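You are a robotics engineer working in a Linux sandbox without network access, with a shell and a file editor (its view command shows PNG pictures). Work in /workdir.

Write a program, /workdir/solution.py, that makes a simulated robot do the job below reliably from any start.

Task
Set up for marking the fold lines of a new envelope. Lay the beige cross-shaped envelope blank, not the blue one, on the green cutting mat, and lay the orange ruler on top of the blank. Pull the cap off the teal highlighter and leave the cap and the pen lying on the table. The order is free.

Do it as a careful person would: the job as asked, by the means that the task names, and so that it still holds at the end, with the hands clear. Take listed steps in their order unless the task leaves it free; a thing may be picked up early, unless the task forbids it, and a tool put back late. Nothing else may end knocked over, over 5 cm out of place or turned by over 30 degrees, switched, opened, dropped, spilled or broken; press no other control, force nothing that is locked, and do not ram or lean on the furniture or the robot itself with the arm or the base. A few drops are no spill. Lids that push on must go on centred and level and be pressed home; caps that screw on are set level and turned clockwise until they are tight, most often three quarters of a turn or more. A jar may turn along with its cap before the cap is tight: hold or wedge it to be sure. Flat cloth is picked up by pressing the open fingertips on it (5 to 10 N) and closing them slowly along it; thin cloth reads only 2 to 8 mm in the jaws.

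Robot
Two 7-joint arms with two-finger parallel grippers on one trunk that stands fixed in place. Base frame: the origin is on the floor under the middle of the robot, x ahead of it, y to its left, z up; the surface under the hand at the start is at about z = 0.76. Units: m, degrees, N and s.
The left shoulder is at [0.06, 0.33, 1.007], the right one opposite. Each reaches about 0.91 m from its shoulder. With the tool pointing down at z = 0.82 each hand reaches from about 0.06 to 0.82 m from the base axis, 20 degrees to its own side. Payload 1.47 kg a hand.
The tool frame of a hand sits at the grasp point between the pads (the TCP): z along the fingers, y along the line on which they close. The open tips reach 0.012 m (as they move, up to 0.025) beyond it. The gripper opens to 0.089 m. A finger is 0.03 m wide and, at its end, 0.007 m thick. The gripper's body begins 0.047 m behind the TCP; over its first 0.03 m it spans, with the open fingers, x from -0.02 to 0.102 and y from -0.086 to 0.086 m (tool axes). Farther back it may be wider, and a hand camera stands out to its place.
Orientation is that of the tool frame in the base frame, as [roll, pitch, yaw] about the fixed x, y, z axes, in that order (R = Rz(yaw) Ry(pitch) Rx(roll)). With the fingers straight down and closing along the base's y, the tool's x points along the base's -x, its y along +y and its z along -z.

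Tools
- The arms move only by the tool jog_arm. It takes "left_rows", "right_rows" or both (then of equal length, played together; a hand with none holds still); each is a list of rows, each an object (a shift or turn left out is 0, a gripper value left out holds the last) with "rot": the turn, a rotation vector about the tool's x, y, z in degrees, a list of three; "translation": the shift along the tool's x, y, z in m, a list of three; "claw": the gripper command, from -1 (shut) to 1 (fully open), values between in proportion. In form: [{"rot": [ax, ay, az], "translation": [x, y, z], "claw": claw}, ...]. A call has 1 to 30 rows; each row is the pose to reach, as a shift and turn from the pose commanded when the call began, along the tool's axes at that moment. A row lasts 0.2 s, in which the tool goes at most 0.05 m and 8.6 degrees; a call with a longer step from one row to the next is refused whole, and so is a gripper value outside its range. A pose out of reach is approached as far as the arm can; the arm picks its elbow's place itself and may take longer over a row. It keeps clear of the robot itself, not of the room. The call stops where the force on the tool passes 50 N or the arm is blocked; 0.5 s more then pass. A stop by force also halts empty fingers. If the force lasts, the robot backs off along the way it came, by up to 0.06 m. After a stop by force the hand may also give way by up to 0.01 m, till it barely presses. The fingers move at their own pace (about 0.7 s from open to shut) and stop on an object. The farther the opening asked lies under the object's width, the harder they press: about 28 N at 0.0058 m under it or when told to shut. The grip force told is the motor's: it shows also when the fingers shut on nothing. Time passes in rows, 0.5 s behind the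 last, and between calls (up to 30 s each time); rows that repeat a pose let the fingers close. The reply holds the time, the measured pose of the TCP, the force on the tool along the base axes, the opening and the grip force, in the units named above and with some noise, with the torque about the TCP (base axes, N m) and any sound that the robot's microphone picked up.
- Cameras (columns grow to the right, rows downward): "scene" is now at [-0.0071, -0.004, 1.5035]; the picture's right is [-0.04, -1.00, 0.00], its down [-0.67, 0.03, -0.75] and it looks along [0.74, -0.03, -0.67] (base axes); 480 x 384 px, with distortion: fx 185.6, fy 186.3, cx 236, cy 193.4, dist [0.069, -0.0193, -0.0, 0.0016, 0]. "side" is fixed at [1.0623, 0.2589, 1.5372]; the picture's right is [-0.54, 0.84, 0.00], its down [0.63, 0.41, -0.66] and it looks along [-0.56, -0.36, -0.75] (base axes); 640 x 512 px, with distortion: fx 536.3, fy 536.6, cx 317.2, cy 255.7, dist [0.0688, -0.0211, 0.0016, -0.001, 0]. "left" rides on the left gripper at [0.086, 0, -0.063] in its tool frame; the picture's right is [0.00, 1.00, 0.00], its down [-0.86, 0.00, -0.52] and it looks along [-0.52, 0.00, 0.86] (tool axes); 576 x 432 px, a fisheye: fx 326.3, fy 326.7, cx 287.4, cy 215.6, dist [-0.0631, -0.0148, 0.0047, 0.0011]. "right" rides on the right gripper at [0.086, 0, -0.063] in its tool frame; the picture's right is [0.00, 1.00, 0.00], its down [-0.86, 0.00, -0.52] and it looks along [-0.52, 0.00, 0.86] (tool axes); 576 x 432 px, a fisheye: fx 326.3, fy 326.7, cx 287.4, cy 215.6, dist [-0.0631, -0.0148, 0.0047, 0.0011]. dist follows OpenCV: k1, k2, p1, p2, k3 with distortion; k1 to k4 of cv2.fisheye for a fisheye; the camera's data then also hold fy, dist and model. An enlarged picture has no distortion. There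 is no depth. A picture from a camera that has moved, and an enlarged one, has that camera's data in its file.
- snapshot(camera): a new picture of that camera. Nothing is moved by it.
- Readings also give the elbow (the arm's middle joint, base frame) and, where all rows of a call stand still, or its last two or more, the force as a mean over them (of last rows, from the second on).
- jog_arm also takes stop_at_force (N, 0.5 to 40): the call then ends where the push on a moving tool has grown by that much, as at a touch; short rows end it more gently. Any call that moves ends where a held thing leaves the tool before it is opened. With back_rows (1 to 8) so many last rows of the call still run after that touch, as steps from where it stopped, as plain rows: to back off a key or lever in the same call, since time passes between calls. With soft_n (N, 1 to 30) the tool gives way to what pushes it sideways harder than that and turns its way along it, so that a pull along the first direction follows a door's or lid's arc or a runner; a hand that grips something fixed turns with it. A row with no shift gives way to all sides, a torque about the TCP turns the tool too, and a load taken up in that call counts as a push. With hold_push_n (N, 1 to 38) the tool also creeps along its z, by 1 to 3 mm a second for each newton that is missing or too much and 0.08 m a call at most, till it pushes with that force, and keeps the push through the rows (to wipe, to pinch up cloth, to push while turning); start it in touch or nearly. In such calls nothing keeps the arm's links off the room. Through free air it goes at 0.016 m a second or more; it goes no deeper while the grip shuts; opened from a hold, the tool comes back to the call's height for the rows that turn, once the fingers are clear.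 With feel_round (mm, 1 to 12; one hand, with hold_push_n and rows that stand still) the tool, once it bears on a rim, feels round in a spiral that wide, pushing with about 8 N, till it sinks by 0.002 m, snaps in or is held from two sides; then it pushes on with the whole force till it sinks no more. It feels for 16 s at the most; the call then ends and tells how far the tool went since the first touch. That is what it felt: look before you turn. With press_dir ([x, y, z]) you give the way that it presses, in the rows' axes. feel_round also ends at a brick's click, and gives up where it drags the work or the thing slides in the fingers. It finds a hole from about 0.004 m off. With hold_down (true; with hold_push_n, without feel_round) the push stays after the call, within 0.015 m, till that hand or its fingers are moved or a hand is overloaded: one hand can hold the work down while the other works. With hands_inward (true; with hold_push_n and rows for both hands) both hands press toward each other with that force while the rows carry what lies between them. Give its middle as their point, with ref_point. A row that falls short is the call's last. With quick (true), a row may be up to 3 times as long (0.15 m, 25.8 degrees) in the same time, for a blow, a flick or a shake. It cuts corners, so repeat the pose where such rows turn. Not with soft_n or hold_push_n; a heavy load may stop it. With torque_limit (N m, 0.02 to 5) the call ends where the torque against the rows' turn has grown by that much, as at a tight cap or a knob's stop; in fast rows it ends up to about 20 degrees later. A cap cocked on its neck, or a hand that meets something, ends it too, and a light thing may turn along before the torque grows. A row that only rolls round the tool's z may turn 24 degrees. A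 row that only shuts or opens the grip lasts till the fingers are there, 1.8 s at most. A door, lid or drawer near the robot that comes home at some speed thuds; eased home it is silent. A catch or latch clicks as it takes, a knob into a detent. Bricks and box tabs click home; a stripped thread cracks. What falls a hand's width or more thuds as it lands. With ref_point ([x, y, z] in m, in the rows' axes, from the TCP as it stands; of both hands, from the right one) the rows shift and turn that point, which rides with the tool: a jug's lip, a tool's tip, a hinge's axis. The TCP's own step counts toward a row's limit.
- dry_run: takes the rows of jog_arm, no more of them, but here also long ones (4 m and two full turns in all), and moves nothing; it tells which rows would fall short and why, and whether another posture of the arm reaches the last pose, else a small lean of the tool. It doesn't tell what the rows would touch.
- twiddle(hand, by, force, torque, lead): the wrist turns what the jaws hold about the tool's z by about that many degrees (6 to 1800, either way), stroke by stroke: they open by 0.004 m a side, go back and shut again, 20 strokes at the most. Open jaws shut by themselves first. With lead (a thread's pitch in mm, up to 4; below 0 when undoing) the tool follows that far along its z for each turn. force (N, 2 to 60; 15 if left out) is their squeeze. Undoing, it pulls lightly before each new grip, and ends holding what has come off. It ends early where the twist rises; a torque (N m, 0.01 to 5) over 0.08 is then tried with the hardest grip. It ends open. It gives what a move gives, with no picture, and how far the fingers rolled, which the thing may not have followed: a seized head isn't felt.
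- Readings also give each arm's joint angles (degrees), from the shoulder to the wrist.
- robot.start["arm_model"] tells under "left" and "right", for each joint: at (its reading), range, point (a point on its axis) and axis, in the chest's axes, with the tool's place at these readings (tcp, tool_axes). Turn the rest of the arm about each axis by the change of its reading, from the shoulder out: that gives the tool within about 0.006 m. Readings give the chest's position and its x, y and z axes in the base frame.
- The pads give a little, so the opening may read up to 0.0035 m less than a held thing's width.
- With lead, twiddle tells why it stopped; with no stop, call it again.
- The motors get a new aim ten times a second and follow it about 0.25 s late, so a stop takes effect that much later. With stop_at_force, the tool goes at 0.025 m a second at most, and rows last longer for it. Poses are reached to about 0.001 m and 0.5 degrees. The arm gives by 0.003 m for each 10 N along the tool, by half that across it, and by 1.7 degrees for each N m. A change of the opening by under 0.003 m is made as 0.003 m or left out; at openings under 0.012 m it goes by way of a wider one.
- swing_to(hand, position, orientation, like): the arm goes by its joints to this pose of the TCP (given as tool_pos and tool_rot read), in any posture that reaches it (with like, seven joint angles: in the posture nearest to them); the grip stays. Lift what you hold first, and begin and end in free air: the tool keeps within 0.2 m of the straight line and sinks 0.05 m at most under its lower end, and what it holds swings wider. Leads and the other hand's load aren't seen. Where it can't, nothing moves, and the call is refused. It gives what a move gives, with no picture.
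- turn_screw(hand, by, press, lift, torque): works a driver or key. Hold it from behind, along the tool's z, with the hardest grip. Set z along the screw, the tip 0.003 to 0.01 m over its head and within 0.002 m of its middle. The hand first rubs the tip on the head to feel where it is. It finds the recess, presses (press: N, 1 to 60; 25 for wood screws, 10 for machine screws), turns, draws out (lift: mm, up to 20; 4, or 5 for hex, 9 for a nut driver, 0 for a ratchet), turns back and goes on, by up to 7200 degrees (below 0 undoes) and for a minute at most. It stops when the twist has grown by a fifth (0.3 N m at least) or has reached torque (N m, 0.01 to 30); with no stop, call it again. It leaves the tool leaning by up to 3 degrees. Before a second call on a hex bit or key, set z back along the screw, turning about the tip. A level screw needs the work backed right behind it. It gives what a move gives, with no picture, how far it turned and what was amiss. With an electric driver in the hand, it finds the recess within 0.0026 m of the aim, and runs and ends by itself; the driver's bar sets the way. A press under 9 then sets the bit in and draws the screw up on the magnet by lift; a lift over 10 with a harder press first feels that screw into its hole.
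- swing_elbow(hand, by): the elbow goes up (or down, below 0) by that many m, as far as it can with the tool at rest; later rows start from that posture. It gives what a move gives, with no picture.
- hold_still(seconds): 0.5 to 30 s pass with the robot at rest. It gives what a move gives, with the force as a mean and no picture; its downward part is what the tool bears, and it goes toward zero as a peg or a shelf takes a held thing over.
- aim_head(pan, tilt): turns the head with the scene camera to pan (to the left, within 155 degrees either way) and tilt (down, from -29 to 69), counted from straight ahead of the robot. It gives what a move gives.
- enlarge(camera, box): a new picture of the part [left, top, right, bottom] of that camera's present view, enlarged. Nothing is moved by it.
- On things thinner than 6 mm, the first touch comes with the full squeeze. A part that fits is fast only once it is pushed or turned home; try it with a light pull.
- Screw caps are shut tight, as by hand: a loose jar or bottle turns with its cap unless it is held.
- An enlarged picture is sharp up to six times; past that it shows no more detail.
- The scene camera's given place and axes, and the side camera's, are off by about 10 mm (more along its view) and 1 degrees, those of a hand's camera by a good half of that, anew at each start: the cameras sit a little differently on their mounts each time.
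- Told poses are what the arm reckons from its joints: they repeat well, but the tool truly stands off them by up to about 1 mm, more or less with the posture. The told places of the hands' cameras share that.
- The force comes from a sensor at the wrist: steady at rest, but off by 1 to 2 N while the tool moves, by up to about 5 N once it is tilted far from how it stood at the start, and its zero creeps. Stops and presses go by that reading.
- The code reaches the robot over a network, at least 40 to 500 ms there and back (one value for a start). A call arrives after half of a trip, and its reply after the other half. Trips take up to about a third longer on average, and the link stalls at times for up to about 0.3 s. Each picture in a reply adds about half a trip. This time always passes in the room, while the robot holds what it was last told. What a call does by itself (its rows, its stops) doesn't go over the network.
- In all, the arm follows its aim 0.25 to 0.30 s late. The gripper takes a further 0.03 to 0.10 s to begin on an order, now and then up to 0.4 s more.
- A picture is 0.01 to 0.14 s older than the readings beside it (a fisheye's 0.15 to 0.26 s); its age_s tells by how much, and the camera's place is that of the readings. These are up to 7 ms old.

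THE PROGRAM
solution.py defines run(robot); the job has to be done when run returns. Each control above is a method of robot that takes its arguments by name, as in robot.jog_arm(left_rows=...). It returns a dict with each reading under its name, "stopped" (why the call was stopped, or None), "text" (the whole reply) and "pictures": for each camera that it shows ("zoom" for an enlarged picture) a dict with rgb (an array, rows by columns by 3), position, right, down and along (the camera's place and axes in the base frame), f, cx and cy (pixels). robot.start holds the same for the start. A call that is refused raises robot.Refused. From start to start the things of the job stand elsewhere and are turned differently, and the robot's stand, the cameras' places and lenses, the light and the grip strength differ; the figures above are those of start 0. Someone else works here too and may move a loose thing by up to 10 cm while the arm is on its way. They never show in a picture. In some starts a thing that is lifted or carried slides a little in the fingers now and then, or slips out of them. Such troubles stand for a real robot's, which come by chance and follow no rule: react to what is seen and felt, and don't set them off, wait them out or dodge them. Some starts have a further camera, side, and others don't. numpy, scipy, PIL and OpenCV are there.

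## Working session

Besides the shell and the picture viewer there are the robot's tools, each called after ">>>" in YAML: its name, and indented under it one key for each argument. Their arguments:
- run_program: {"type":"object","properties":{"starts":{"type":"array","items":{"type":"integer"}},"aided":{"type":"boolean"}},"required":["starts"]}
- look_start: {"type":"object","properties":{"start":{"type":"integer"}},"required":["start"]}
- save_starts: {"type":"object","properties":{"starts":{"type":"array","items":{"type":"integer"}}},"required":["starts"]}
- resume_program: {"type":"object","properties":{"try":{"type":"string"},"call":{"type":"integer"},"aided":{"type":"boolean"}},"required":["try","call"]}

Start 0 reads:
time_s: 0.0
left_tool_pos: [0.4531, 0.0944, 0.9943]
left_tool_rot: [179.9, -0.1, 180.0]
left_force: [0.0, 0.0, 0.0]
left_moment: [0.0, 0.0, 0.0]
left_opening: 0.0887
left_finger_force: 0.0
left_joint angles: [25.8, -3.1, 5.0, 115.9, 0.3, 67.3, -149.3]
left_elbow: [0.091, 0.31, 1.3021]
right_tool_pos: [0.4335, -0.2875, 1.0287]
right_tool_rot: [-180.0, 0.0, -180.0]
right_force: [0.0, 0.0, 0.0]
right_moment: [0.0, 0.0, 0.0]
right_opening: 0.0887
right_finger_force: 0.1
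right_joint angles: [82.6, -45.1, -55.5, 124.2, -35.8, 86.3, -140.5]
right_elbow: [0.0791, -0.5211, 1.235]
chest position: [-0.0002, -0.0001, 1.0069]
chest axes: [[1.0, -0.0002, 0.0], [0.0002, 1.0, 0.0], [0.0, 0.0, 1.0]]
head pan, tilt: [-2.4, 41.8]
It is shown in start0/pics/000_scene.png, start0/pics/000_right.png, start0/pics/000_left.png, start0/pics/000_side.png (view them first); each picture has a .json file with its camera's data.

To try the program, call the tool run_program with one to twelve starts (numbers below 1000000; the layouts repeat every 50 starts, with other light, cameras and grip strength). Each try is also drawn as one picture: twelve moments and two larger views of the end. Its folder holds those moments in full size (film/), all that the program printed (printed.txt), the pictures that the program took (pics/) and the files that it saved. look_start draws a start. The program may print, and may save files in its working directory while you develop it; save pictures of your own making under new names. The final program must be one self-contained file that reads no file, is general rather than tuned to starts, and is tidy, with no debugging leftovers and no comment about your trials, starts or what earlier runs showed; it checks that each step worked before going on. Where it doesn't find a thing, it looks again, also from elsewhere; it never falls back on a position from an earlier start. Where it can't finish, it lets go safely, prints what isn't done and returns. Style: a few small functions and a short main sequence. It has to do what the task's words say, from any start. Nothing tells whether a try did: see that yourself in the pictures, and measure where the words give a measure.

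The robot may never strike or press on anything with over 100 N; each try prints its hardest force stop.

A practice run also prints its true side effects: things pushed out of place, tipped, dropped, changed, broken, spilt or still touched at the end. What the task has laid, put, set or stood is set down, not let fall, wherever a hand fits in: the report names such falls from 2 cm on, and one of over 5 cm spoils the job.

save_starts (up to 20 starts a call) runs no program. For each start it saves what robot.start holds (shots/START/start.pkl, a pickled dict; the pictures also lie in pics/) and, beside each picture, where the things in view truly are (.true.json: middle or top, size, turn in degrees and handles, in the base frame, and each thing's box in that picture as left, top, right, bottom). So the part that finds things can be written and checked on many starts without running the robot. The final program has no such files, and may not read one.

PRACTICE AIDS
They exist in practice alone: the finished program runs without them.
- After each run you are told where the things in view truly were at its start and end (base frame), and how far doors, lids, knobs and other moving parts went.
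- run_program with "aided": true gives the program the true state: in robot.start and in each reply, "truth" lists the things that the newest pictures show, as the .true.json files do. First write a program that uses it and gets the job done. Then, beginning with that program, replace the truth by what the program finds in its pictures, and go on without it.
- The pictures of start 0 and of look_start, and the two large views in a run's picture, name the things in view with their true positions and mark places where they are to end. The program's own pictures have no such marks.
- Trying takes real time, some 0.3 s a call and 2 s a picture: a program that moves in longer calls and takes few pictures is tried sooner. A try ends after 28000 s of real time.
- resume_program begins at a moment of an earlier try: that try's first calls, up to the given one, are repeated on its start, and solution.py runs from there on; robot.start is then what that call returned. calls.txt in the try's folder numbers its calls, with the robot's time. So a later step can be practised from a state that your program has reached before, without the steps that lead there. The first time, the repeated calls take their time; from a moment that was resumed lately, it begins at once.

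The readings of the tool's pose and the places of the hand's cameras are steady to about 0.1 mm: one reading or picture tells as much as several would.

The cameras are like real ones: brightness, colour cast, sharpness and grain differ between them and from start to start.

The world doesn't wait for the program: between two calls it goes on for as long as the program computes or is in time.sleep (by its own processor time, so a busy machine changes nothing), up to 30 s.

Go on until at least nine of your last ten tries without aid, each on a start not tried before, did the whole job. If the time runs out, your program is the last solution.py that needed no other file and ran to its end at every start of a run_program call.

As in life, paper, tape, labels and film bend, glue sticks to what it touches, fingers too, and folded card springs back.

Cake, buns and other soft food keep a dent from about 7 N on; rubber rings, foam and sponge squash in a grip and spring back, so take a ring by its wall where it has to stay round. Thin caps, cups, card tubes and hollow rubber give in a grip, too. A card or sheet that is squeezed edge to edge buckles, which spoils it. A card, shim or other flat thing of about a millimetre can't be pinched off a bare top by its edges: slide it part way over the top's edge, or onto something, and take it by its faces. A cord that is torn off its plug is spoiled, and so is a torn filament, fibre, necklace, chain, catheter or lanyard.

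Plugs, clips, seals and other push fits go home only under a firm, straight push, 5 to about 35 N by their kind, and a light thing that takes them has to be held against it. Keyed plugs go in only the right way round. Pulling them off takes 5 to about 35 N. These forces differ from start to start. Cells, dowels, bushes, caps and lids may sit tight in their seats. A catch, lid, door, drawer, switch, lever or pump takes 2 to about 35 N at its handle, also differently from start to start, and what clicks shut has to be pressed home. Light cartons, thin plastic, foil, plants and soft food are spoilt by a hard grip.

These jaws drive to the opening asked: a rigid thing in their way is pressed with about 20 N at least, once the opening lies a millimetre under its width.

```bash
cd /workdir; ls -laR . | head -50; cat start0/pics/*.json; nproc; free -g; python3 -c "import cv2, scipy, numpy, sys; print(cv2.__version__, scipy.__version__, numpy.__version__, sys.version)"
```

```text
.:
total 16
drwxr-xr-x  4 agent agent 4096 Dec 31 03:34 .
drwxr-xr-x 22 root  root  4096 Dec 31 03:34 ..
drwxr-xr-x  2 agent agent 4096 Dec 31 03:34 pics
drwxr-xr-x  3 agent agent 4096 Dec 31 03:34 start0

./pics:
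total 8
drwxr-xr-x 2 agent agent 4096 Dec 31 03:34 .
drwxr-xr-x 4 agent agent 4096 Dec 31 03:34 ..

./start0:
total 12
drwxr-xr-x 3 agent agent 4096 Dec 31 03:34 .
drwxr-xr-x 4 agent agent 4096 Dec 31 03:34 ..
drwxr-xr-x 2 agent agent 4096 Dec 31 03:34 pics

./start0/pics:
total 1404
drwxr-xr-x 2 agent agent   4096 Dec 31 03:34 .
drwxr-xr-x 3 agent agent   4096 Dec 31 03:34 ..
-rw-r--r-- 1 agent agent    272 Jan  1  1970 000_left.json
-rw-r--r-- 1 agent agent 306208 Jan  1  1970 000_left.png
-rw-r--r-- 1 agent agent    273 Jan  1  1970 000_right.json
-rw-r--r-- 1 agent agent 377135 Jan  1  1970 000_right.png
-rw-r--r-- 1 agent agent    271 Jan  1  1970 000_scene.json
-rw-r--r-- 1 agent agent 218283 Jan  1  1970 000_scene.png
-rw-r--r-- 1 agent agent    276 Jan  1  1970 000_side.json
-rw-r--r-- 1 agent agent 502125 Jan  1  1970 000_side.png
{"position": [0.3664, 0.0954, 1.0564], "right": [0.0001, 1.0, 0.0013], "down": [0.8558, -0.0008, 0.5172], "along": [0.5172, 0.0011, -0.8558], "f": 326.3, "cx": 287.4, "cy": 215.6, "fy": 326.7, "dist": [-0.0631, -0.0148, 0.0047, 0.0011], "model": "fisheye", "age_s": 0.187}{"position": [0.3467, -0.2868, 1.0917], "right": [-0.0009, 1.0, 0.0001], "down": [0.8545, 0.0009, 0.5195], "along": [0.5195, 0.0005, -0.8545], "f": 326.3, "cx": 287.4, "cy": 215.6, "fy": 326.7, "dist": [-0.0631, -0.0148, 0.0047, 0.0011], "model": "fisheye", "age_s": 0.248}{"position": [-0.0071, -0.004, 1.5035], "right": [-0.042, -0.9991, 0.0], "down": [-0.6664, 0.028, -0.7451], "along": [0.7444, -0.0313, -0.667], "f": 185.6, "cx": 236.0, "cy": 193.4, "fy": 186.3, "dist": [0.069, -0.0193, -0.0, 0.0016, 0], "model": "radial", "age_s": 0.03}{"position": [1.0623, 0.2589, 1.5372], "right": [-0.5432, 0.8396, 0.0], "down": [0.6271, 0.4057, -0.6649], "along": [-0.5583, -0.3612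, -0.7469], "f": 536.3, "cx": 317.2, "cy": 255.7, "fy": 536.6, "dist": [0.0688, -0.0211, 0.0016, -0.001, 0], "model": "radial", "age_s": 0.079}2
               total        used        free      shared  buff/cache   available
Mem:               3           0           3           0           0           3
Swap:              0           0           0
4.12.0 1.16.1 2.3.5 3.13.15 (main, Aug  5 2026, 12:25:43) [GCC 15.3.0]
```

View /workdir/start0/pics/000_scene.png

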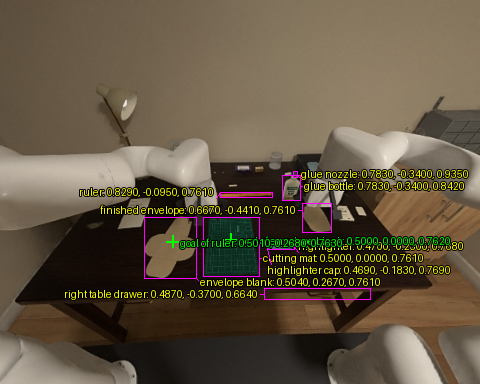

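View /workdir/start0/pics/000_right.png

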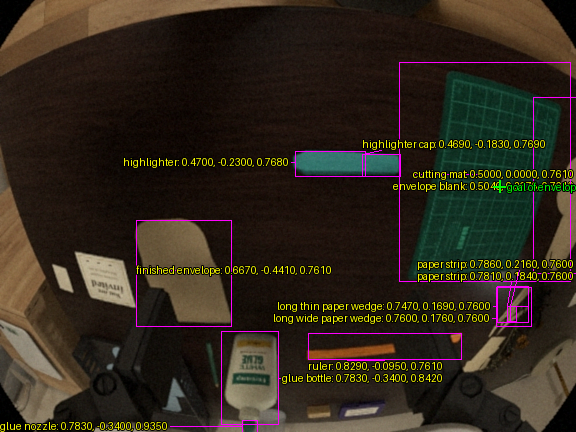

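View /workdir/start0/pics/000_left.png

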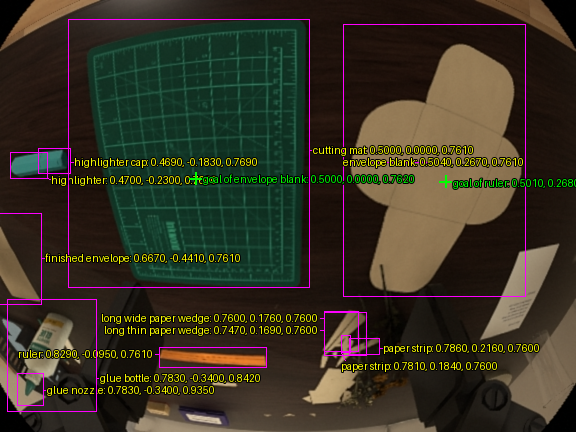

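View /workdir/start0/pics/000_side.png

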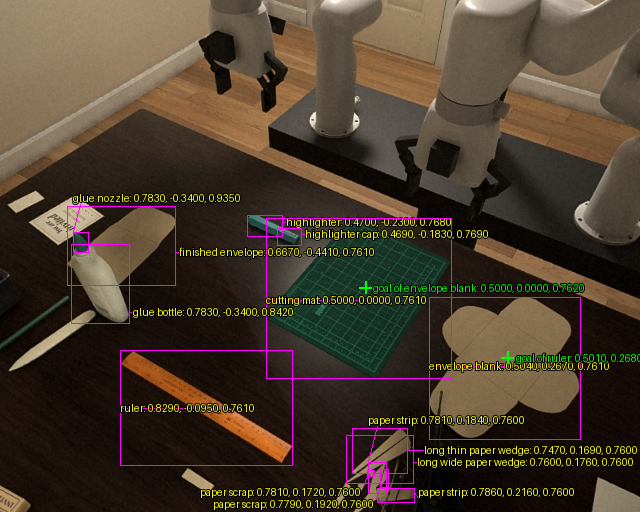

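>>> save_starts:
  starts: [0,1,2,3,4,5,6,7,8,9,10,11,12,13,14,15,16,17,18,19]

```text
shots/0: start.pkl, pics/000_scene.true.json, pics/000_right.true.json, pics/000_left.true.json, pics/000_side.true.json
shots/1: start.pkl, pics/000_scene.true.json, pics/000_right.true.json, pics/000_left.true.json, pics/000_side.true.json
shots/2: start.pkl, pics/000_scene.true.json, pics/000_right.true.json, pics/000_left.true.json, pics/000_side.true.json
shots/3: start.pkl, pics/000_scene.true.json, pics/000_right.true.json, pics/000_left.true.json, pics/000_side.true.json
shots/4: start.pkl, pics/000_scene.true.json, pics/000_right.true.json, pics/000_left.true.json, pics/000_side.true.json
shots/5: start.pkl, pics/000_scene.true.json, pics/000_right.true.json, pics/000_left.true.json, pics/000_side.true.json
shots/6: start.pkl, pics/000_scene.true.json, pics/000_right.true.json, pics/000_left.true.json, pics/000_side.true.json
shots/7: start.pkl, pics/000_scene.true.json, pics/000_right.true.json, pics/000_left.true.json, pics/000_side.true.json
shots/8: start.pkl, pics/000_scene.true.json, pics/000_right.true.json, pics/000_left.true.json, pics/000_side.true.json
shots/9: start.pkl, pics/000_scene.true.json, pics/000_right.true.json, pics/000_left.true.json, pics/000_side.true.json
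shots/10: start.pkl, pics/000_scene.true.json, pics/000_right.true.json, pics/000_left.true.json, pics/000_side.true.json
shots/11: start.pkl, pics/000_scene.true.json, pics/000_right.true.json, pics/000_left.true.json, pics/000_side.true.json
shots/12: start.pkl, pics/000_scene.true.json, pics/000_right.true.json, pics/000_left.true.json, pics/000_side.true.json
shots/13: start.pkl, pics/000_scene.true.json, pics/000_right.true.json, pics/000_left.true.json, pics/000_side.true.json
shots/14: start.pkl, pics/000_scene.true.json, pics/000_right.true.json, pics/000_left.true.json, pics/000_side.true.json
shots/15: start.pkl, pics/000_scene.true.json, pics/000_right.true.json, pics/000_left.true.json, pics/000_side.true.json
shots/16: start.pkl, pics/000_scene.true.json, pics/000_right.true.json, pics/000_left.true.json, pics/000_side.true.json
shots/17: start.pkl, pics/000_scene.true.json, pics/000_right.true.json, pics/000_left.true.json, pics/000_side.true.json
shots/18: start.pkl, pics/000_scene.true.json, pics/000_right.true.json, pics/000_left.true.json, pics/000_side.true.json
shots/19: start.pkl, pics/000_scene.true.json, pics/000_right.true.json, pics/000_left.true.json, pics/000_side.true.json
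```

```bash
cd /workdir; ls shots/0 shots/0/pics; cat shots/0/pics/000_side.true.json; python3 -c "
import pickle
s=pickle.load(open('shots/0/start.pkl','rb'))
for k,v in s.items():
    if k=='pictures':
        for c,p in v.items(): print(c,{a:(b if a!='rgb' else b.shape) for a,b in p.items()})
    else: print(k,':',v)
"
```

```text
shots/0:
pics
start.pkl

shots/0/pics:
000_left.json
000_left.png
000_left.true.json
000_right.json
000_right.png
000_right.true.json
000_scene.json
000_scene.png
000_scene.true.json
000_side.json
000_side.png
000_side.true.json
{"time_s": 0.0, "things": [{"name": "envelope blank", "centre": [0.504, 0.267, 0.761], "corners": [[0.653, 0.212, 0.766], [0.536, 0.373, 0.76], [0.363, 0.324, 0.76], [0.444, 0.167, 0.761]], "top_z": 0.766, "own_corners": [[0.375, 0.338, 0.76], [0.357, 0.254, 0.76], [0.642, 0.2, 0.765], [0.657, 0.272, 0.765]], "lies_open": 1.0, "box": [429, 297, 580, 439]}, {"name": "green mat", "top": [0.5, 0.0, 0.762], "size": [0.28, 0.2], "yaw": 0.0}, {"name": "ruler", "centre": [0.829, -0.095, 0.761], "size": [0.31, 0.028, 0.003], "yaw": 92.0, "tilt": 0, "foot_top_z": [0.76, 0.763], "box": [120, 350, 292, 465]}, {"name": "highlighter", "centre": [0.47, -0.23, 0.768], "size": [0.016, 0.028, 0.1], "yaw": -89.0, "tilt": 90, "foot_top_z": [0.76, 0.776], "box": [247, 215, 282, 236]}, {"name": "cutting mat", "centre": [0.5, 0.0, 0.761], "size": [0.3, 0.222, 0.002], "yaw": 0.0, "tilt": 0, "foot_top_z": [0.76, 0.762], "box": [266, 218, 451, 378]}, {"name": "highlighter cap", "centre": [0.469, -0.183, 0.769], "size": [0.018, 0.025, 0.041], "yaw": 91.0, "tilt": 90, "foot_top_z": [0.76, 0.778], "box": [277, 228, 301, 245]}, {"name": "glue nozzle", "centre": [0.783, -0.34, 0.935], "handles": [[0.783, -0.34, 0.931]], "moves": "turns", "axis":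 [0.0, 0.0, 1.0], "pivot": [0.783, -0.34, 0.93], "now": 0.0, "shut_open": [0.0, 180.0], "box": [73, 232, 88, 252]}, {"name": "long thin paper wedge", "centre": [0.747, 0.169, 0.76], "corners": [[0.793, 0.155, 0.76], [0.703, 0.192, 0.76], [0.699, 0.179, 0.76], [0.794, 0.151, 0.76]], "top_z": 0.76, "own_corners": [[0.703, 0.192, 0.76], [0.699, 0.179, 0.76], [0.794, 0.151, 0.76], [0.793, 0.155, 0.76]], "lies_open": 1.0, "box": [352, 428, 407, 473]}, {"name": "right table drawer", "centre": [0.487, -0.37, 0.664], "handles": [[0.298, -0.37, 0.675]], "moves": "slides", "axis": [-1.0, 0.0, 0.0], "now": 0.0, "shut_open": [0.0, 0.31]}, {"name": "long wide paper wedge", "centre": [0.76, 0.176, 0.76], "corners": [[0.81, 0.152, 0.761], [0.716, 0.208, 0.761], [0.703, 0.194, 0.76], [0.81, 0.151, 0.761]], "top_z": 0.761, "own_corners": [[0.716, 0.208, 0.761], [0.703, 0.194, 0.76], [0.81, 0.151, 0.761], [0.716, 0.208, 0.761]], "lies_open": 1.0, "box": [346, 435, 413, 483]}, {"name": "finished envelope", "centre": [0.667, -0.441, 0.761], "corners": [[0.749, -0.492, 0.76], [0.741, -0.38, 0.76], [0.555, -0.406, 0.76], [0.561, -0.492, 0.76]], "top_z": 0.762, "own_corners": [[0.555, -0.406, 0.76], [0.561, -0.492, 0.76], [0.644, -0.48, 0.761], [0.639, -0.406, 0.761]], "lies_open": 0.52, "box": [67, 206, 175, 285]}, {"name": "paper scrap", "centre": [0.781, 0.172, 0.76], "corners": [[0.783, 0.167, 0.76], [0.783, 0.178, 0.76], [0.775, 0.176, 0.76], [0.782, 0.167, 0.76]], "top_z": 0.76, "own_corners": [[0.775, 0.176, 0.76], [0.775, 0.176, 0.76], [0.783, 0.167, 0.76], [0.783, 0.178, 0.76]], "lies_open": 1.0, "box": [367, 470, 374, 476]}, {"name": "paper scrap", "centre": [0.779, 0.192, 0.76], "corners": [[0.79, 0.193, 0.76], [0.79, 0.193, 0.76], [0.764, 0.187, 0.76], [0.764, 0.187, 0.76]], "top_z":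 0.76, "own_corners": [[0.772, 0.196, 0.76], [0.764, 0.187, 0.76], [0.79, 0.193, 0.76], [0.79, 0.193, 0.76]], "lies_open": 1.0, "box": [380, 469, 388, 487]}, {"name": "paper strip", "centre": [0.781, 0.184, 0.76], "corners": [[0.804, 0.184, 0.76], [0.804, 0.184, 0.76], [0.753, 0.184, 0.76], [0.753, 0.184, 0.76]], "top_z": 0.76, "own_corners": [[0.753, 0.184, 0.76], [0.753, 0.184, 0.76], [0.804, 0.184, 0.76], [0.788, 0.191, 0.76]], "lies_open": 1.0, "box": [368, 462, 386, 493]}, {"name": "glue bottle", "centre": [0.783, -0.34, 0.842], "size": [0.077, 0.037, 0.164], "yaw": -90.0, "tilt": 0, "foot_top_z": [0.76, 0.923], "box": [71, 244, 129, 323]}, {"name": "paper strip", "centre": [0.786, 0.216, 0.76], "corners": [[0.808, 0.201, 0.76], [0.777, 0.239, 0.76], [0.766, 0.233, 0.76], [0.793, 0.192, 0.76]], "top_z": 0.76, "own_corners": [[0.766, 0.233, 0.76], [0.793, 0.192, 0.76], [0.808, 0.201, 0.76], [0.777, 0.239, 0.76]], "lies_open": 1.0, "box": [377, 488, 414, 502]}]}stopped : None
text : time_s: 0.0
left_tool_pos: [0.4531, 0.0944, 0.9943]
left_tool_rot: [179.9, -0.1, 180.0]
left_force: [0.0, 0.0, 0.0]
left_moment: [0.0, 0.0, 0.0]
left_opening: 0.0887
left_finger_force: 0.0
left_joint angles: [25.8, -3.1, 5.0, 115.9, 0.3, 67.3, -149.3]
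left_elbow: [0.091, 0.31, 1.3021]
right_tool_pos: [0.4335, -0.2875, 1.0287]
right_tool_rot: [-180.0, 0.0, -180.0]
right_force: [0.0, 0.0, 0.0]
right_moment: [0.0, 0.0, 0.0]
right_opening: 0.0887
right_finger_force: 0.1
right_joint angles: [82.6, -45.1, -55.5, 124.2, -35.8, 86.3, -140.5]
right_elbow: [0.0791, -0.5211, 1.235]
chest position: [-0.0002, -0.0001, 1.0069]
chest axes: [[1.0, -0.0002, 0.0], [0.0002, 1.0, 0.0], [0.0, 0.0, 1.0]]
head pan, tilt: [-2.4, 41.8]
time_s : 0.0
left_tool_pos : [0.4531, 0.0944, 0.9943]
left_tool_rot : [179.9, -0.1, 180.0]
left_force : [0.0, 0.0, 0.0]
left_moment : [0.0, 0.0, 0.0]
left_opening : 0.0887
left_finger_force : 0.0
left_joint angles : [25.8, -3.1, 5.0, 115.9, 0.3, 67.3, -149.3]
left_elbow : [0.091, 0.31, 1.3021]
right_tool_pos : [0.4335, -0.2875, 1.0287]
right_tool_rot : [-180.0, 0.0, -180.0]
right_force : [0.0, 0.0, 0.0]
right_moment : [0.0, 0.0, 0.0]
right_opening : 0.0887
right_finger_force : 0.1
right_joint angles : [82.6, -45.1, -55.5, 124.2, -35.8, 86.3, -140.5]
right_elbow : [0.0791, -0.5211, 1.235]
chest position : [-0.0002, -0.0001, 1.0069]
chest axes : [[1.0, -0.0002, 0.0], [0.0002, 1.0, 0.0], [0.0, 0.0, 1.0]]
head pan, tilt : [-2.4, 41.8]
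scene {'position': array([-0.0071, -0.004 ,  1.5035]), 'right': array([-0.042 , -0.9991,  0.    ]), 'down': array([-0.6664,  0.028 , -0.7451]), 'along': array([ 0.7444, -0.0313, -0.667 ]), 'f': 185.6, 'cx': 236.0, 'cy': 193.4, 'fy': 186.3, 'dist': array([ 0.069 , -0.0193, -0.    ,  0.0016,  0.    ]), 'model': 'radial', 'age_s': 0.03, 'rgb': (384, 480, 3)}
right {'position': array([ 0.3467, -0.2868,  1.0917]), 'right': array([-9.e-04,  1.e+00,  1.e-04]), 'down': array([0.8545, 0.0009, 0.5195]), 'along': array([ 5.195e-01,  5.000e-04, -8.545e-01]), 'f': 326.3, 'cx': 287.4, 'cy': 215.6, 'fy': 326.7, 'dist': array([-0.0631, -0.0148,  0.0047,  0.0011]), 'model': 'fisheye', 'age_s': 0.248, 'rgb': (432, 576, 3)}
left {'position': array([0.3664, 0.0954, 1.0564]), 'right': array([1.0e-04, 1.0e+00, 1.3e-03]), 'down': array([ 8.558e-01, -8.000e-04,  5.172e-01]), 'along': array([ 0.5172,  0.0011, -0.8558]), 'f': 326.3, 'cx': 287.4, 'cy': 215.6, 'fy': 326.7, 'dist': array([-0.0631, -0.0148,  0.0047,  0.0011]), 'model': 'fisheye', 'age_s': 0.187, 'rgb': (432, 576, 3)}
side {'position': array([1.0623, 0.2589, 1.5372]), 'right': array([-0.5432,  0.8396,  0.    ]), 'down': array([ 0.6271,  0.4057, -0.6649]), 'along': array([-0.5583, -0.3612, -0.7469]), 'f': 536.3, 'cx': 317.2, 'cy': 255.7, 'fy': 536.6, 'dist': array([ 0.0688, -0.0211,  0.0016, -0.001 ,  0.    ]), 'model': 'radial', 'age_s': 0.079, 'rgb': (512, 640, 3)}
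arm_model : {'left': {'at': [25.83, -3.08, 5.0, 115.85, 0.3, 67.34, -149.32], 'range': [[-175.0, 175.0], [-116.0, 118.0], [-175.0, 175.0], [-3.0, 181.0], [-175.0, 175.0], [-95.0, 178.0], [-175.0, 175.0]], 'point': [[0.06, 0.33, 0.0], [0.06, 0.33, 0.0], [0.0458, 0.3369, 0.2926], [0.0908, 0.31, 0.2954], [0.3879, 0.1331, 0.2342], [0.3879, 0.1331, 0.2342], [0.4531, 0.0944, 0.1371]], 'axis': [[0.0, 0.0, -1.0], [0.4356, 0.9001, 0.0], [0.0484, -0.0234, -0.9986], [0.5123, 0.8588, 0.0047], [-0.7928, 0.4708, 0.3872], [0.5106, 0.8598, -0.0001], [0.0018, -0.0009, 1.0]], 'slides': [False, False, False, False, False, False, False], 'tcp': [0.4529, 0.0945, -0.0127], 'tool_axes': [[-1.0, 0.0004, 0.0018], [0.0004, 1.0, 0.0009], [-0.0018, 0.0009, -1.0]]}, 'right': {'at': [82.62, -45.11, -55.51, 124.17, -35.85, 86.29, -140.53], 'range': [[-175.0, 175.0], [-116.0, 118.0], [-175.0, 175.0], [-3.0, 181.0], [-175.0, 175.0], [-95.0, 178.0], [-175.0, 175.0]], 'point': [[0.06, -0.33, 0.0], [0.06, -0.33, 0.0], [0.0333, -0.5359, 0.2068], [0.0789, -0.5206, 0.2278], [0.3746, -0.3356, 0.2685], [0.3746, -0.3356, 0.2685], [0.4333, -0.2873, 0.1716]], 'axis': [[0.0, 0.0, 1.0], [-0.9917, 0.1285, 0.0], [-0.091, -0.7026, 0.7057], [-0.4868, 0.6496, 0.584], [0.7699, 0.6349, -0.0643], [-0.6362, 0.7715, -0.0006], [0.0007, -0.0001, -1.0]], 'slides': [False, False, False, False, False, False, False], 'tcp': [0.4334, -0.2873, 0.0218], 'tool_axes': [[-1.0, -0.0006, -0.0007], [-0.0006, 1.0, -0.0001], [0.0007, -0.0001, -1.0]]}}
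```

>>> save_starts:
  starts: [20,21,22,23,24,25,26,27,28,29,30,31,32,33,34,35,36,37,38,39]

```text
shots/20: start.pkl, pics/000_scene.true.json, pics/000_right.true.json, pics/000_left.true.json, pics/000_side.true.json
shots/21: start.pkl, pics/000_scene.true.json, pics/000_right.true.json, pics/000_left.true.json, pics/000_side.true.json
shots/22: start.pkl, pics/000_scene.true.json, pics/000_right.true.json, pics/000_left.true.json, pics/000_side.true.json
shots/23: start.pkl, pics/000_scene.true.json, pics/000_right.true.json, pics/000_left.true.json, pics/000_side.true.json
shots/24: start.pkl, pics/000_scene.true.json, pics/000_right.true.json, pics/000_left.true.json, pics/000_side.true.json
shots/25: start.pkl, pics/000_scene.true.json, pics/000_right.true.json, pics/000_left.true.json, pics/000_side.true.json
shots/26: start.pkl, pics/000_scene.true.json, pics/000_right.true.json, pics/000_left.true.json, pics/000_side.true.json
shots/27: start.pkl, pics/000_scene.true.json, pics/000_right.true.json, pics/000_left.true.json, pics/000_side.true.json
shots/28: start.pkl, pics/000_scene.true.json, pics/000_right.true.json, pics/000_left.true.json, pics/000_side.true.json
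shots/29: start.pkl, pics/000_scene.true.json, pics/000_right.true.json, pics/000_left.true.json, pics/000_side.true.json
shots/30: start.pkl, pics/000_scene.true.json, pics/000_right.true.json, pics/000_left.true.json, pics/000_side.true.json
shots/31: start.pkl, pics/000_scene.true.json, pics/000_right.true.json, pics/000_left.true.json, pics/000_side.true.json
shots/32: start.pkl, pics/000_scene.true.json, pics/000_right.true.json, pics/000_left.true.json, pics/000_side.true.json
shots/33: start.pkl, pics/000_scene.true.json, pics/000_right.true.json, pics/000_left.true.json, pics/000_side.true.json
shots/34: start.pkl, pics/000_scene.true.json, pics/000_right.true.json, pics/000_left.true.json, pics/000_side.true.json
shots/35: start.pkl, pics/000_scene.true.json, pics/000_right.true.json, pics/000_left.true.json, pics/000_side.true.json
shots/36: start.pkl, pics/000_scene.true.json, pics/000_right.true.json, pics/000_left.true.json, pics/000_side.true.json
shots/37: start.pkl, pics/000_scene.true.json, pics/000_right.true.json, pics/000_left.true.json, pics/000_side.true.json
shots/38: start.pkl, pics/000_scene.true.json, pics/000_right.true.json, pics/000_left.true.json, pics/000_side.true.json
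shots/39: start.pkl, pics/000_scene.true.json, pics/000_right.true.json, pics/000_left.true.json, pics/000_side.true.json
```

```bash
cd /workdir; mkdir -p dev; cat > dev/tr.py <<'E'
import json,glob,pickle,sys
def truth(n):
    T={}
    for f in sorted(glob.glob(f'/workdir/shots/{n}/pics/*.true.json')):
        for t in json.load(open(f))['things']:
            T.setdefault(t['name'],t)
    return T
def start(n): return pickle.load(open(f'/workdir/shots/{n}/start.pkl','rb'))
if __name__=='__main__':
  for n in range(int(sys.argv[1]),int(sys.argv[2])):
    T=truth(n); s=start(n)
    print('==',n,list(s['pictures']),s['left_tool_pos'],s['right_tool_pos'],s['chest position'],s['head pan, tilt'])
    for k,t in T.items():
        if k in('ruler','highlighter','highlighter cap','cutting mat'): print('  ',k,t['centre'],t['size'],t['yaw'])
        elif 'blank' in k: print('  ',k,t['centre'],t['top_z'],t['own_corners'])
    print('   others:',[(k,t.get('centre',[0,0])[:2]) for k,t in T.items() if k not in('ruler','highlighter','highlighter cap','cutting mat') and 'blank' not in k and 'paper' not in k and 'green' not in k and 'nozzle' not in k])
E
python3 dev/tr.py 0 20
```

```text
== 0 ['scene', 'right', 'left', 'side'] [0.4531, 0.0944, 0.9943] [0.4335, -0.2875, 1.0287] [-0.0002, -0.0001, 1.0069] [-2.4, 41.8]
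   envelope blank [0.504, 0.267, 0.761] 0.766 [[0.375, 0.338, 0.76], [0.357, 0.254, 0.76], [0.642, 0.2, 0.765], [0.657, 0.272, 0.765]]
   ruler [0.829, -0.095, 0.761] [0.31, 0.028, 0.003] 92.0
   highlighter [0.47, -0.23, 0.768] [0.016, 0.028, 0.1] -89.0
   cutting mat [0.5, 0.0, 0.761] [0.3, 0.222, 0.002] 0.0
   highlighter cap [0.469, -0.183, 0.769] [0.018, 0.025, 0.041] 91.0
   others: [('right table drawer', [0.487, -0.37]), ('finished envelope', [0.667, -0.441]), ('glue bottle', [0.783, -0.34])]
== 1 ['scene', 'right', 'left', 'side'] [0.4253, 0.1806, 1.0282] [0.4392, -0.1448, 1.0012] [0.0001, -0.0001, 1.007] [6.2, 46.3]
   envelope blank [0.454, 0.317, 0.761] 0.766 [[0.325, 0.388, 0.76], [0.307, 0.304, 0.76], [0.592, 0.25, 0.765], [0.607, 0.322, 0.765]]
   ruler [0.769, 0.025, 0.761] [0.31, 0.028, 0.003] 110.0
   highlighter [0.42, -0.18, 0.768] [0.016, 0.028, 0.1] -89.0
   highlighter cap [0.419, -0.133, 0.769] [0.018, 0.025, 0.041] 91.0
   cutting mat [0.45, 0.05, 0.761] [0.3, 0.222, 0.002] 0.0
   others: [('glue bottle', [0.733, -0.29]), ('right table drawer', [0.437, -0.32]), ('finished envelope', [0.617, -0.391])]
== 2 ['scene', 'right', 'left', 'side'] [0.4804, 0.2325, 1.0108] [0.6087, -0.2277, 0.9888] [0.0002, -0.0001, 1.0069] [25.0, 45.3]
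   envelope blank [0.454, 0.367, 0.761] 0.766 [[0.325, 0.438, 0.76], [0.307, 0.354, 0.76], [0.592, 0.3, 0.765], [0.607, 0.372, 0.765]]
   ruler [0.794, -0.036, 0.761] [0.31, 0.028, 0.003] 10.0
   highlighter [0.42, -0.13, 0.768] [0.016, 0.028, 0.1] -89.0
   cutting mat [0.45, 0.1, 0.761] [0.3, 0.222, 0.002] 0.0
   highlighter cap [0.419, -0.083, 0.769] [0.018, 0.025, 0.041] 91.0
   others: [('glue bottle', [0.733, -0.24]), ('finished envelope', [0.617, -0.341]), ('bone folder', [0.825, -0.275]), ('pencil', [0.84, -0.332]), ('invitation card', [0.62, -0.49])]
== 3 ['scene', 'right', 'left', 'side'] [0.4489, 0.1131, 1.0003] [0.4754, -0.2425, 0.9807] [0.0, -0.0, 1.0071] [2.9, 52.8]
   envelope blank [0.454, 0.267, 0.761] 0.766 [[0.325, 0.338, 0.76], [0.307, 0.254, 0.76], [0.592, 0.2, 0.765], [0.607, 0.272, 0.765]]
   ruler [0.693, -0.062, 0.761] [0.31, 0.028, 0.003] -68.0
   highlighter [0.42, -0.23, 0.768] [0.016, 0.028, 0.1] -89.0
   highlighter cap [0.419, -0.183, 0.769] [0.018, 0.025, 0.041] 91.0
   cutting mat [0.45, 0.0, 0.761] [0.3, 0.222, 0.002] 0.0
   others: [('glue bottle', [0.733, -0.34]), ('finished envelope', [0.617, -0.441]), ('right table drawer', [0.437, -0.37])]
== 4 ['scene', 'right', 'left', 'side'] [0.4216, 0.1893, 1.0301] [0.43, -0.1709, 1.0551] [-0.0001, -0.0001, 1.0069] [22.0, 57.4]
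   envelope blank [0.504, 0.317, 0.761] 0.766 [[0.375, 0.388, 0.76], [0.357, 0.304, 0.76], [0.642, 0.25, 0.765], [0.657, 0.322, 0.765]]
   ruler [0.751, -0.064, 0.761] [0.31, 0.028, 0.003] 127.0
   highlighter [0.47, -0.18, 0.768] [0.016, 0.028, 0.1] -89.0
   highlighter cap [0.469, -0.133, 0.769] [0.018, 0.025, 0.041] 91.0
   cutting mat [0.5, 0.05, 0.762] [0.3, 0.222, 0.002] 0.0
   others: [('right table drawer', [0.487, -0.32]), ('left table drawer', [0.487, 0.42]), ('finished envelope', [0.667, -0.391]), ('glue bottle', [0.783, -0.29])]
== 5 ['scene', 'right', 'left', 'side'] [0.5805, 0.2808, 0.9785] [0.4326, -0.1635, 1.0243] [-0.0001, -0.0001, 1.0069] [15.1, 56.6]
   envelope blank [0.454, 0.317, 0.761] 0.766 [[0.325, 0.388, 0.76], [0.307, 0.304, 0.76], [0.592, 0.25, 0.765], [0.607, 0.322, 0.765]]
   ruler [0.797, 0.004, 0.761] [0.31, 0.028, 0.003] -87.0
   highlighter [0.42, -0.18, 0.768] [0.016, 0.028, 0.1] -89.0
   highlighter cap [0.419, -0.133, 0.769] [0.018, 0.025, 0.041] 91.0
   others: [('chrysanthemum spray', [0.716, 0.326])]
== 6 ['scene', 'right', 'left', 'side'] [0.4503, 0.1057, 0.9879] [0.4496, -0.2882, 1.0271] [0.0001, -0.0001, 1.0071] [22.8, 52.7]
   envelope blank [0.504, 0.317, 0.761] 0.766 [[0.374, 0.388, 0.76], [0.357, 0.304, 0.76], [0.642, 0.25, 0.765], [0.657, 0.322, 0.765]]
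   ruler [0.836, -0.153, 0.761] [0.31, 0.028, 0.003] -5.0
   highlighter [0.47, -0.18, 0.768] [0.016, 0.028, 0.1] -89.0
   cutting mat [0.5, 0.05, 0.761] [0.3, 0.222, 0.002] 0.0
   highlighter cap [0.469, -0.133, 0.769] [0.018, 0.025, 0.041] 91.0
   others: [('finished envelope', [0.668, -0.391]), ('right table drawer', [0.487, -0.32]), ('glue bottle', [0.783, -0.29]), ('invitation card', [0.67, -0.54])]
== 7 ['scene', 'right', 'left', 'side'] [0.575, 0.2259, 0.987] [0.5697, -0.2861, 1.0008] [0.0001, 0.0002, 1.0071] [8.1, 59.1]
   envelope blank [0.454, 0.367, 0.761] 0.766 [[0.325, 0.438, 0.76], [0.307, 0.354, 0.76], [0.592, 0.3, 0.765], [0.607, 0.372, 0.765]]
   ruler [0.688, -0.131, 0.761] [0.31, 0.028, 0.003] 174.0
   highlighter [0.42, -0.13, 0.768] [0.016, 0.028, 0.1] -89.0
   cutting mat [0.45, 0.1, 0.761] [0.3, 0.222, 0.002] 0.0
   others: [('finished envelope', [0.617, -0.341]), ('glue bottle', [0.733, -0.24])]
== 8 ['scene', 'right', 'left', 'side'] [0.5668, 0.1819, 0.9555] [0.4473, -0.2434, 0.9825] [0.0001, 0.0, 1.007] [13.9, 53.7]
   envelope blank [0.404, 0.267, 0.761] 0.766 [[0.275, 0.338, 0.76], [0.257, 0.254, 0.76], [0.542, 0.2, 0.765], [0.557, 0.272, 0.765]]
   ruler [0.645, -0.133, 0.761] [0.31, 0.028, 0.003] 39.0
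   highlighter [0.37, -0.23, 0.768] [0.016, 0.028, 0.1] -89.0
   highlighter cap [0.369, -0.183, 0.769] [0.018, 0.025, 0.041] 91.0
   others: [('chrysanthemum spray', [0.666, 0.276])]
== 9 ['scene', 'right', 'left', 'side'] [0.4669, 0.2131, 0.9636] [0.4774, -0.2475, 0.9518] [-0.0, 0.0001, 1.007] [6.3, 54.1]
   envelope blank [0.504, 0.367, 0.761] 0.766 [[0.375, 0.438, 0.76], [0.357, 0.354, 0.76], [0.642, 0.3, 0.765], [0.657, 0.372, 0.765]]
   ruler [0.694, -0.073, 0.761] [0.31, 0.028, 0.003] 174.0
   highlighter [0.47, -0.13, 0.768] [0.016, 0.028, 0.1] -89.0
   cutting mat [0.5, 0.1, 0.761] [0.3, 0.222, 0.002] 0.0
   highlighter cap [0.469, -0.083, 0.769] [0.018, 0.025, 0.041] 91.0
   others: [('finished envelope', [0.667, -0.341]), ('right table drawer', [0.487, -0.27]), ('glue bottle', [0.783, -0.24]), ('invitation card', [0.67, -0.49])]
== 10 ['scene', 'right', 'left', 'side'] [0.5245, 0.1789, 0.9848] [0.4537, -0.3208, 1.0213] [0.0001, 0.0, 1.0072] [7.5, 52.8]
   envelope blank [0.404, 0.267, 0.761] 0.766 [[0.275, 0.338, 0.76], [0.257, 0.254, 0.76], [0.542, 0.2, 0.765], [0.557, 0.272, 0.765]]
   ruler [0.612, -0.077, 0.761] [0.31, 0.028, 0.003] -107.0
   highlighter [0.37, -0.23, 0.768] [0.016, 0.028, 0.1] -89.0
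   highlighter cap [0.369, -0.183, 0.769] [0.018, 0.025, 0.041] 91.0
   others: [('finished envelope', [0.567, -0.441]), ('chrysanthemum spray', [0.666, 0.276])]
== 11 ['scene', 'right', 'left', 'side'] [0.4382, 0.1496, 1.0333] [0.464, -0.3166, 1.0502] [0.0001, -0.0001, 1.0071] [5.2, 53.0]
   envelope blank [0.404, 0.267, 0.761] 0.766 [[0.275, 0.338, 0.76], [0.257, 0.254, 0.76], [0.542, 0.2, 0.765], [0.557, 0.272, 0.765]]
   ruler [0.664, -0.032, 0.761] [0.31, 0.028, 0.003] -129.0
   highlighter [0.37, -0.23, 0.768] [0.016, 0.028, 0.1] -89.0
   cutting mat [0.4, 0.0, 0.761] [0.3, 0.222, 0.002] 0.0
   highlighter cap [0.369, -0.183, 0.769] [0.018, 0.025, 0.041] 91.0
   others: [('glue bottle', [0.683, -0.34]), ('finished envelope', [0.567, -0.441])]
== 12 ['scene', 'right', 'left', 'side'] [0.452, 0.0991, 0.9853] [0.4653, -0.2058, 1.0361] [-0.0002, 0.0, 1.0069] [2.5, 46.0]
   envelope blank [0.454, 0.267, 0.761] 0.766 [[0.325, 0.338, 0.76], [0.307, 0.254, 0.76], [0.592, 0.2, 0.765], [0.607, 0.272, 0.765]]
   ruler [0.755, -0.047, 0.761] [0.31, 0.028, 0.003] -122.0
   highlighter [0.42, -0.23, 0.768] [0.016, 0.028, 0.1] -89.0
   cutting mat [0.45, 0.0, 0.761] [0.3, 0.222, 0.002] 0.0
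   highlighter cap [0.419, -0.183, 0.769] [0.018, 0.025, 0.041] 91.0
   others: [('glue bottle', [0.733, -0.34]), ('finished envelope', [0.617, -0.441]), ('right table drawer', [0.437, -0.37])]
== 13 ['scene', 'right', 'left', 'side'] [0.4288, 0.1746, 1.0585] [0.4813, -0.2686, 0.964] [-0.0002, -0.0, 1.0068] [5.1, 44.8]
   envelope blank [0.454, 0.317, 0.761] 0.766 [[0.325, 0.388, 0.76], [0.307, 0.304, 0.76], [0.592, 0.25, 0.765], [0.607, 0.322, 0.765]]
   ruler [0.793, -0.037, 0.761] [0.31, 0.028, 0.003] 73.0
   highlighter [0.42, -0.18, 0.768] [0.016, 0.028, 0.1] -89.0
   highlighter cap [0.419, -0.133, 0.769] [0.018, 0.025, 0.041] 91.0
   cutting mat [0.45, 0.05, 0.761] [0.3, 0.222, 0.002] 0.0
   others: [('finished envelope', [0.617, -0.391]), ('glue bottle', [0.733, -0.29]), ('right table drawer', [0.437, -0.32]), ('invitation card', [0.62, -0.54]), ('bone folder', [0.825, -0.325]), ('pencil', [0.84, -0.382])]
== 14 ['scene', 'right', 'left', 'side'] [0.4491, 0.1109, 1.0352] [0.4102, -0.2146, 1.0617] [0.0, 0.0, 1.0068] [5.6, 52.2]
   envelope blank [0.454, 0.317, 0.761] 0.766 [[0.325, 0.388, 0.76], [0.307, 0.304, 0.76], [0.592, 0.25, 0.765], [0.607, 0.322, 0.765]]
   ruler [0.662, -0.18, 0.761] [0.31, 0.028, 0.003] 0.0
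   highlighter [0.42, -0.18, 0.768] [0.016, 0.028, 0.1] -89.0
   cutting mat [0.45, 0.05, 0.761] [0.3, 0.222, 0.002] 0.0
   highlighter cap [0.419, -0.133, 0.769] [0.018, 0.025, 0.041] 91.0
   others: [('finished envelope', [0.617, -0.391]), ('right table drawer', [0.437, -0.32]), ('glue bottle', [0.733, -0.29])]
== 15 ['scene', 'right', 'left', 'side'] [0.4256, 0.1829, 1.0167] [0.4251, -0.1817, 1.0148] [-0.0, -0.0, 1.0071] [24.2, 51.0]
   envelope blank [0.404, 0.367, 0.761] 0.766 [[0.275, 0.438, 0.76], [0.257, 0.354, 0.76], [0.542, 0.3, 0.765], [0.557, 0.372, 0.765]]
   ruler [0.633, -0.117, 0.761] [0.31, 0.028, 0.003] -166.0
   highlighter [0.37, -0.13, 0.768] [0.016, 0.028, 0.1] -89.0
   cutting mat [0.4, 0.1, 0.761] [0.3, 0.222, 0.002] 0.0
   highlighter cap [0.369, -0.083, 0.769] [0.018, 0.025, 0.041] 91.0
   others: [('finished envelope', [0.567, -0.341]), ('glue bottle', [0.683, -0.24]), ('right table drawer', [0.387, -0.27])]
== 16 ['scene', 'right', 'left', 'side'] [0.4335, 0.1627, 1.0615] [0.5293, -0.2389, 0.9557] [0.0002, 0.0002, 1.0071] [17.9, 55.0]
   envelope blank [0.454, 0.317, 0.761] 0.766 [[0.325, 0.388, 0.76], [0.307, 0.304, 0.76], [0.592, 0.25, 0.765], [0.607, 0.322, 0.765]]
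   ruler [0.66, -0.165, 0.761] [0.31, 0.028, 0.003] 23.0
   highlighter [0.42, -0.18, 0.768] [0.016, 0.028, 0.1] -89.0
   highlighter cap [0.419, -0.133, 0.769] [0.018, 0.025, 0.041] 91.0
   cutting mat [0.45, 0.05, 0.761] [0.3, 0.222, 0.002] 0.0
   others: [('glue bottle', [0.733, -0.29]), ('finished envelope', [0.617, -0.391]), ('right table drawer', [0.437, -0.32]), ('bone folder', [0.825, -0.325]), ('invitation card', [0.62, -0.54]), ('pencil', [0.84, -0.382])]
== 17 ['scene', 'right', 'left', 'side'] [0.5861, 0.2761, 0.9999] [0.4107, -0.2134, 1.0236] [0.0, -0.0001, 1.0068] [3.8, 53.7]
   envelope blank [0.454, 0.317, 0.761] 0.766 [[0.325, 0.388, 0.76], [0.307, 0.304, 0.76], [0.592, 0.25, 0.765], [0.607, 0.322, 0.765]]
   ruler [0.664, -0.016, 0.761] [0.31, 0.028, 0.003] -105.0
   highlighter [0.42, -0.18, 0.768] [0.016, 0.028, 0.1] -89.0
   highlighter cap [0.419, -0.133, 0.769] [0.018, 0.025, 0.041] 91.0
   others: [('chrysanthemum spray', [0.716, 0.326])]
== 18 ['scene', 'right', 'left', 'side'] [0.4971, 0.1956, 0.9569] [0.4144, -0.2061, 1.0619] [-0.0001, 0.0001, 1.0069] [7.8, 48.1]
   envelope blank [0.404, 0.317, 0.761] 0.766 [[0.275, 0.388, 0.76], [0.257, 0.304, 0.76], [0.542, 0.25, 0.765], [0.557, 0.322, 0.765]]
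   ruler [0.642, -0.035, 0.761] [0.31, 0.028, 0.003] 54.0
   highlighter [0.37, -0.18, 0.768] [0.016, 0.028, 0.1] -89.0
   cutting mat [0.4, 0.05, 0.761] [0.3, 0.222, 0.002] 0.0
   highlighter cap [0.369, -0.133, 0.769] [0.018, 0.025, 0.041] 91.0
   others: [('chrysanthemum spray', [0.666, 0.326])]
== 19 ['scene', 'right', 'left', 'side'] [0.4294, 0.1714, 1.0153] [0.4797, -0.1845, 0.9558] [0.0, -0.0, 1.0071] [7.2, 44.5]
   envelope blank [0.454, 0.367, 0.761] 0.766 [[0.325, 0.438, 0.76], [0.307, 0.354, 0.76], [0.592, 0.3, 0.765], [0.607, 0.372, 0.765]]
   ruler [0.695, 0.025, 0.761] [0.31, 0.028, 0.003] 39.0
   highlighter [0.42, -0.13, 0.768] [0.016, 0.028, 0.1] -89.0
   highlighter cap [0.419, -0.083, 0.769] [0.018, 0.025, 0.041] 91.0
   cutting mat [0.45, 0.1, 0.761] [0.3, 0.222, 0.002] 0.0
   others: [('finished envelope', [0.617, -0.341]), ('glue bottle', [0.733, -0.24]), ('right table drawer', [0.437, -0.27]), ('invitation card', [0.62, -0.49]), ('bone folder', [0.825, -0.275])]
```

```bash
cd /workdir; python3 - <<'E'
import sys; sys.path.insert(0,'dev')
from tr import *
import numpy as np
for n in range(40):
    T=truth(n); s=start(n)
    h=np.array(T['highlighter']['centre']); m=h[:2]+[0.03,0.23]
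    r=T['ruler']
    print(n,len(s['pictures']),'mat',m.round(3),'blank',(np.array(T['envelope blank']['centre'][:2])-m).round(3),'ruler rel',(np.array(r['centre'][:2])-m).round(3),r['yaw'],T['highlighter']['yaw'], r['centre'][2])
names=set()
for n in range(40): names|=set(truth(n))
print(names)
E
python3 - <<'E'
from PIL import Image
ims=[Image.open(f'/workdir/shots/{n}/pics/000_side.png') for n in range(1,7)]
W=Image.new('RGB',(640*3,512*2))
for i,m in enumerate(ims): W.paste(m,(640*(i%3),512*(i//3)))
W.save('/workdir/dev/m1.png')
E
```

```text
0 4 mat [0.5 0. ] blank [0.004 0.267] ruler rel [ 0.329 -0.095] 92.0 -89.0 0.761
1 4 mat [0.45 0.05] blank [0.004 0.267] ruler rel [ 0.319 -0.025] 110.0 -89.0 0.761
2 4 mat [0.45 0.1 ] blank [0.004 0.267] ruler rel [ 0.344 -0.136] 10.0 -89.0 0.761
3 4 mat [0.45 0.  ] blank [0.004 0.267] ruler rel [ 0.243 -0.062] -68.0 -89.0 0.761
4 4 mat [0.5  0.05] blank [0.004 0.267] ruler rel [ 0.251 -0.114] 127.0 -89.0 0.761
5 4 mat [0.45 0.05] blank [0.004 0.267] ruler rel [ 0.347 -0.046] -87.0 -89.0 0.761
6 4 mat [0.5  0.05] blank [0.004 0.267] ruler rel [ 0.336 -0.203] -5.0 -89.0 0.761
7 4 mat [0.45 0.1 ] blank [0.004 0.267] ruler rel [ 0.238 -0.231] 174.0 -89.0 0.761
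8 4 mat [0.4 0. ] blank [0.004 0.267] ruler rel [ 0.245 -0.133] 39.0 -89.0 0.761
9 4 mat [0.5 0.1] blank [0.004 0.267] ruler rel [ 0.194 -0.173] 174.0 -89.0 0.761
10 4 mat [0.4 0. ] blank [0.004 0.267] ruler rel [ 0.212 -0.077] -107.0 -89.0 0.761
11 4 mat [0.4 0. ] blank [0.004 0.267] ruler rel [ 0.264 -0.032] -129.0 -89.0 0.761
12 4 mat [0.45 0.  ] blank [0.004 0.267] ruler rel [ 0.305 -0.047] -122.0 -89.0 0.761
13 4 mat [0.45 0.05] blank [0.004 0.267] ruler rel [ 0.343 -0.087] 73.0 -89.0 0.761
14 4 mat [0.45 0.05] blank [0.004 0.267] ruler rel [ 0.212 -0.23 ] 0.0 -89.0 0.761
15 4 mat [0.4 0.1] blank [0.004 0.267] ruler rel [ 0.233 -0.217] -166.0 -89.0 0.761
16 4 mat [0.45 0.05] blank [0.004 0.267] ruler rel [ 0.21  -0.215] 23.0 -89.0 0.761
17 4 mat [0.45 0.05] blank [0.004 0.267] ruler rel [ 0.214 -0.066] -105.0 -89.0 0.761
18 4 mat [0.4  0.05] blank [0.004 0.267] ruler rel [ 0.242 -0.085] 54.0 -89.0 0.761
19 4 mat [0.45 0.1 ] blank [0.004 0.267] ruler rel [ 0.245 -0.075] 39.0 -89.0 0.761
20 4 mat [0.45 0.1 ] blank [0.004 0.267] ruler rel [ 0.362 -0.162] -159.0 -89.0 0.761
21 4 mat [0.45 0.  ] blank [0.004 0.267] ruler rel [ 0.326 -0.203] 13.0 -89.0 0.761
22 4 mat [0.45 0.05] blank [0.004 0.267] ruler rel [ 0.265 -0.127] 72.0 -89.0 0.761
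23 4 mat [0.45 0.  ] blank [0.004 0.267] ruler rel [ 0.398 -0.112] -15.0 -89.0 0.761
24 4 mat [0.45 0.  ] blank [0.004 0.267] ruler rel [ 0.305 -0.266] -180.0 -89.0 0.761
25 4 mat [0.45 0.05] blank [0.004 0.267] ruler rel [ 0.26  -0.105] 88.0 -89.0 0.761
26 4 mat [0.4  0.05] blank [0.004 0.267] ruler rel [ 0.387 -0.2  ] 160.0 -89.0 0.761
27 4 mat [0.5 0. ] blank [0.004 0.267] ruler rel [ 0.265 -0.005] -47.0 -89.0 0.761
28 4 mat [0.45 0.  ] blank [0.004 0.267] ruler rel [ 0.186 -0.066] -91.0 -89.0 0.761
29 4 mat [0.5 0. ] blank [0.004 0.267] ruler rel [ 0.307 -0.082] 7.0 -89.0 0.761
30 4 mat [0.45 0.1 ] blank [0.004 0.267] ruler rel [ 0.233 -0.026] 52.0 -89.0 0.761
31 4 mat [0.45 0.05] blank [0.004 0.267] ruler rel [ 0.246 -0.087] 35.0 -89.0 0.761
32 4 mat [0.45 0.1 ] blank [0.004 0.267] ruler rel [ 0.252 -0.1  ] 124.0 -89.0 0.761
33 4 mat [0.45 0.  ] blank [0.004 0.267] ruler rel [ 0.165 -0.16 ] 6.0 -89.0 0.761
34 4 mat [0.45 0.05] blank [0.004 0.267] ruler rel [ 0.291 -0.073] -94.0 -89.0 0.761
35 4 mat [0.45 0.05] blank [0.004 0.267] ruler rel [ 0.235 -0.201] 17.0 -89.0 0.761
36 4 mat [0.45 0.1 ] blank [0.004 0.267] ruler rel [ 0.325 -0.044] -76.0 -89.0 0.761
37 4 mat [0.45 0.1 ] blank [0.004 0.267] ruler rel [ 0.265 -0.076] 124.0 -89.0 0.761
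38 4 mat [0.45 0.05] blank [0.004 0.267] ruler rel [ 0.238 -0.078] 111.0 -89.0 0.761
39 4 mat [0.45 0.05] blank [0.004 0.267] ruler rel [ 0.355 -0.158] -160.0 -89.0 0.761
{'right table drawer', 'left table drawer', 'short paper wedge', 'ruler', 'glue nozzle', 'green mat', 'long wide paper wedge', 'pencil', 'cutting mat', 'long thin paper wedge', 'bone folder', 'aster sprig', 'highlighter', 'highlighter cap', 'chrysanthemum spray', 'envelope blank', 'finished envelope', 'paper scrap', 'glue bottle', 'paper strip', 'invitation card'}
```

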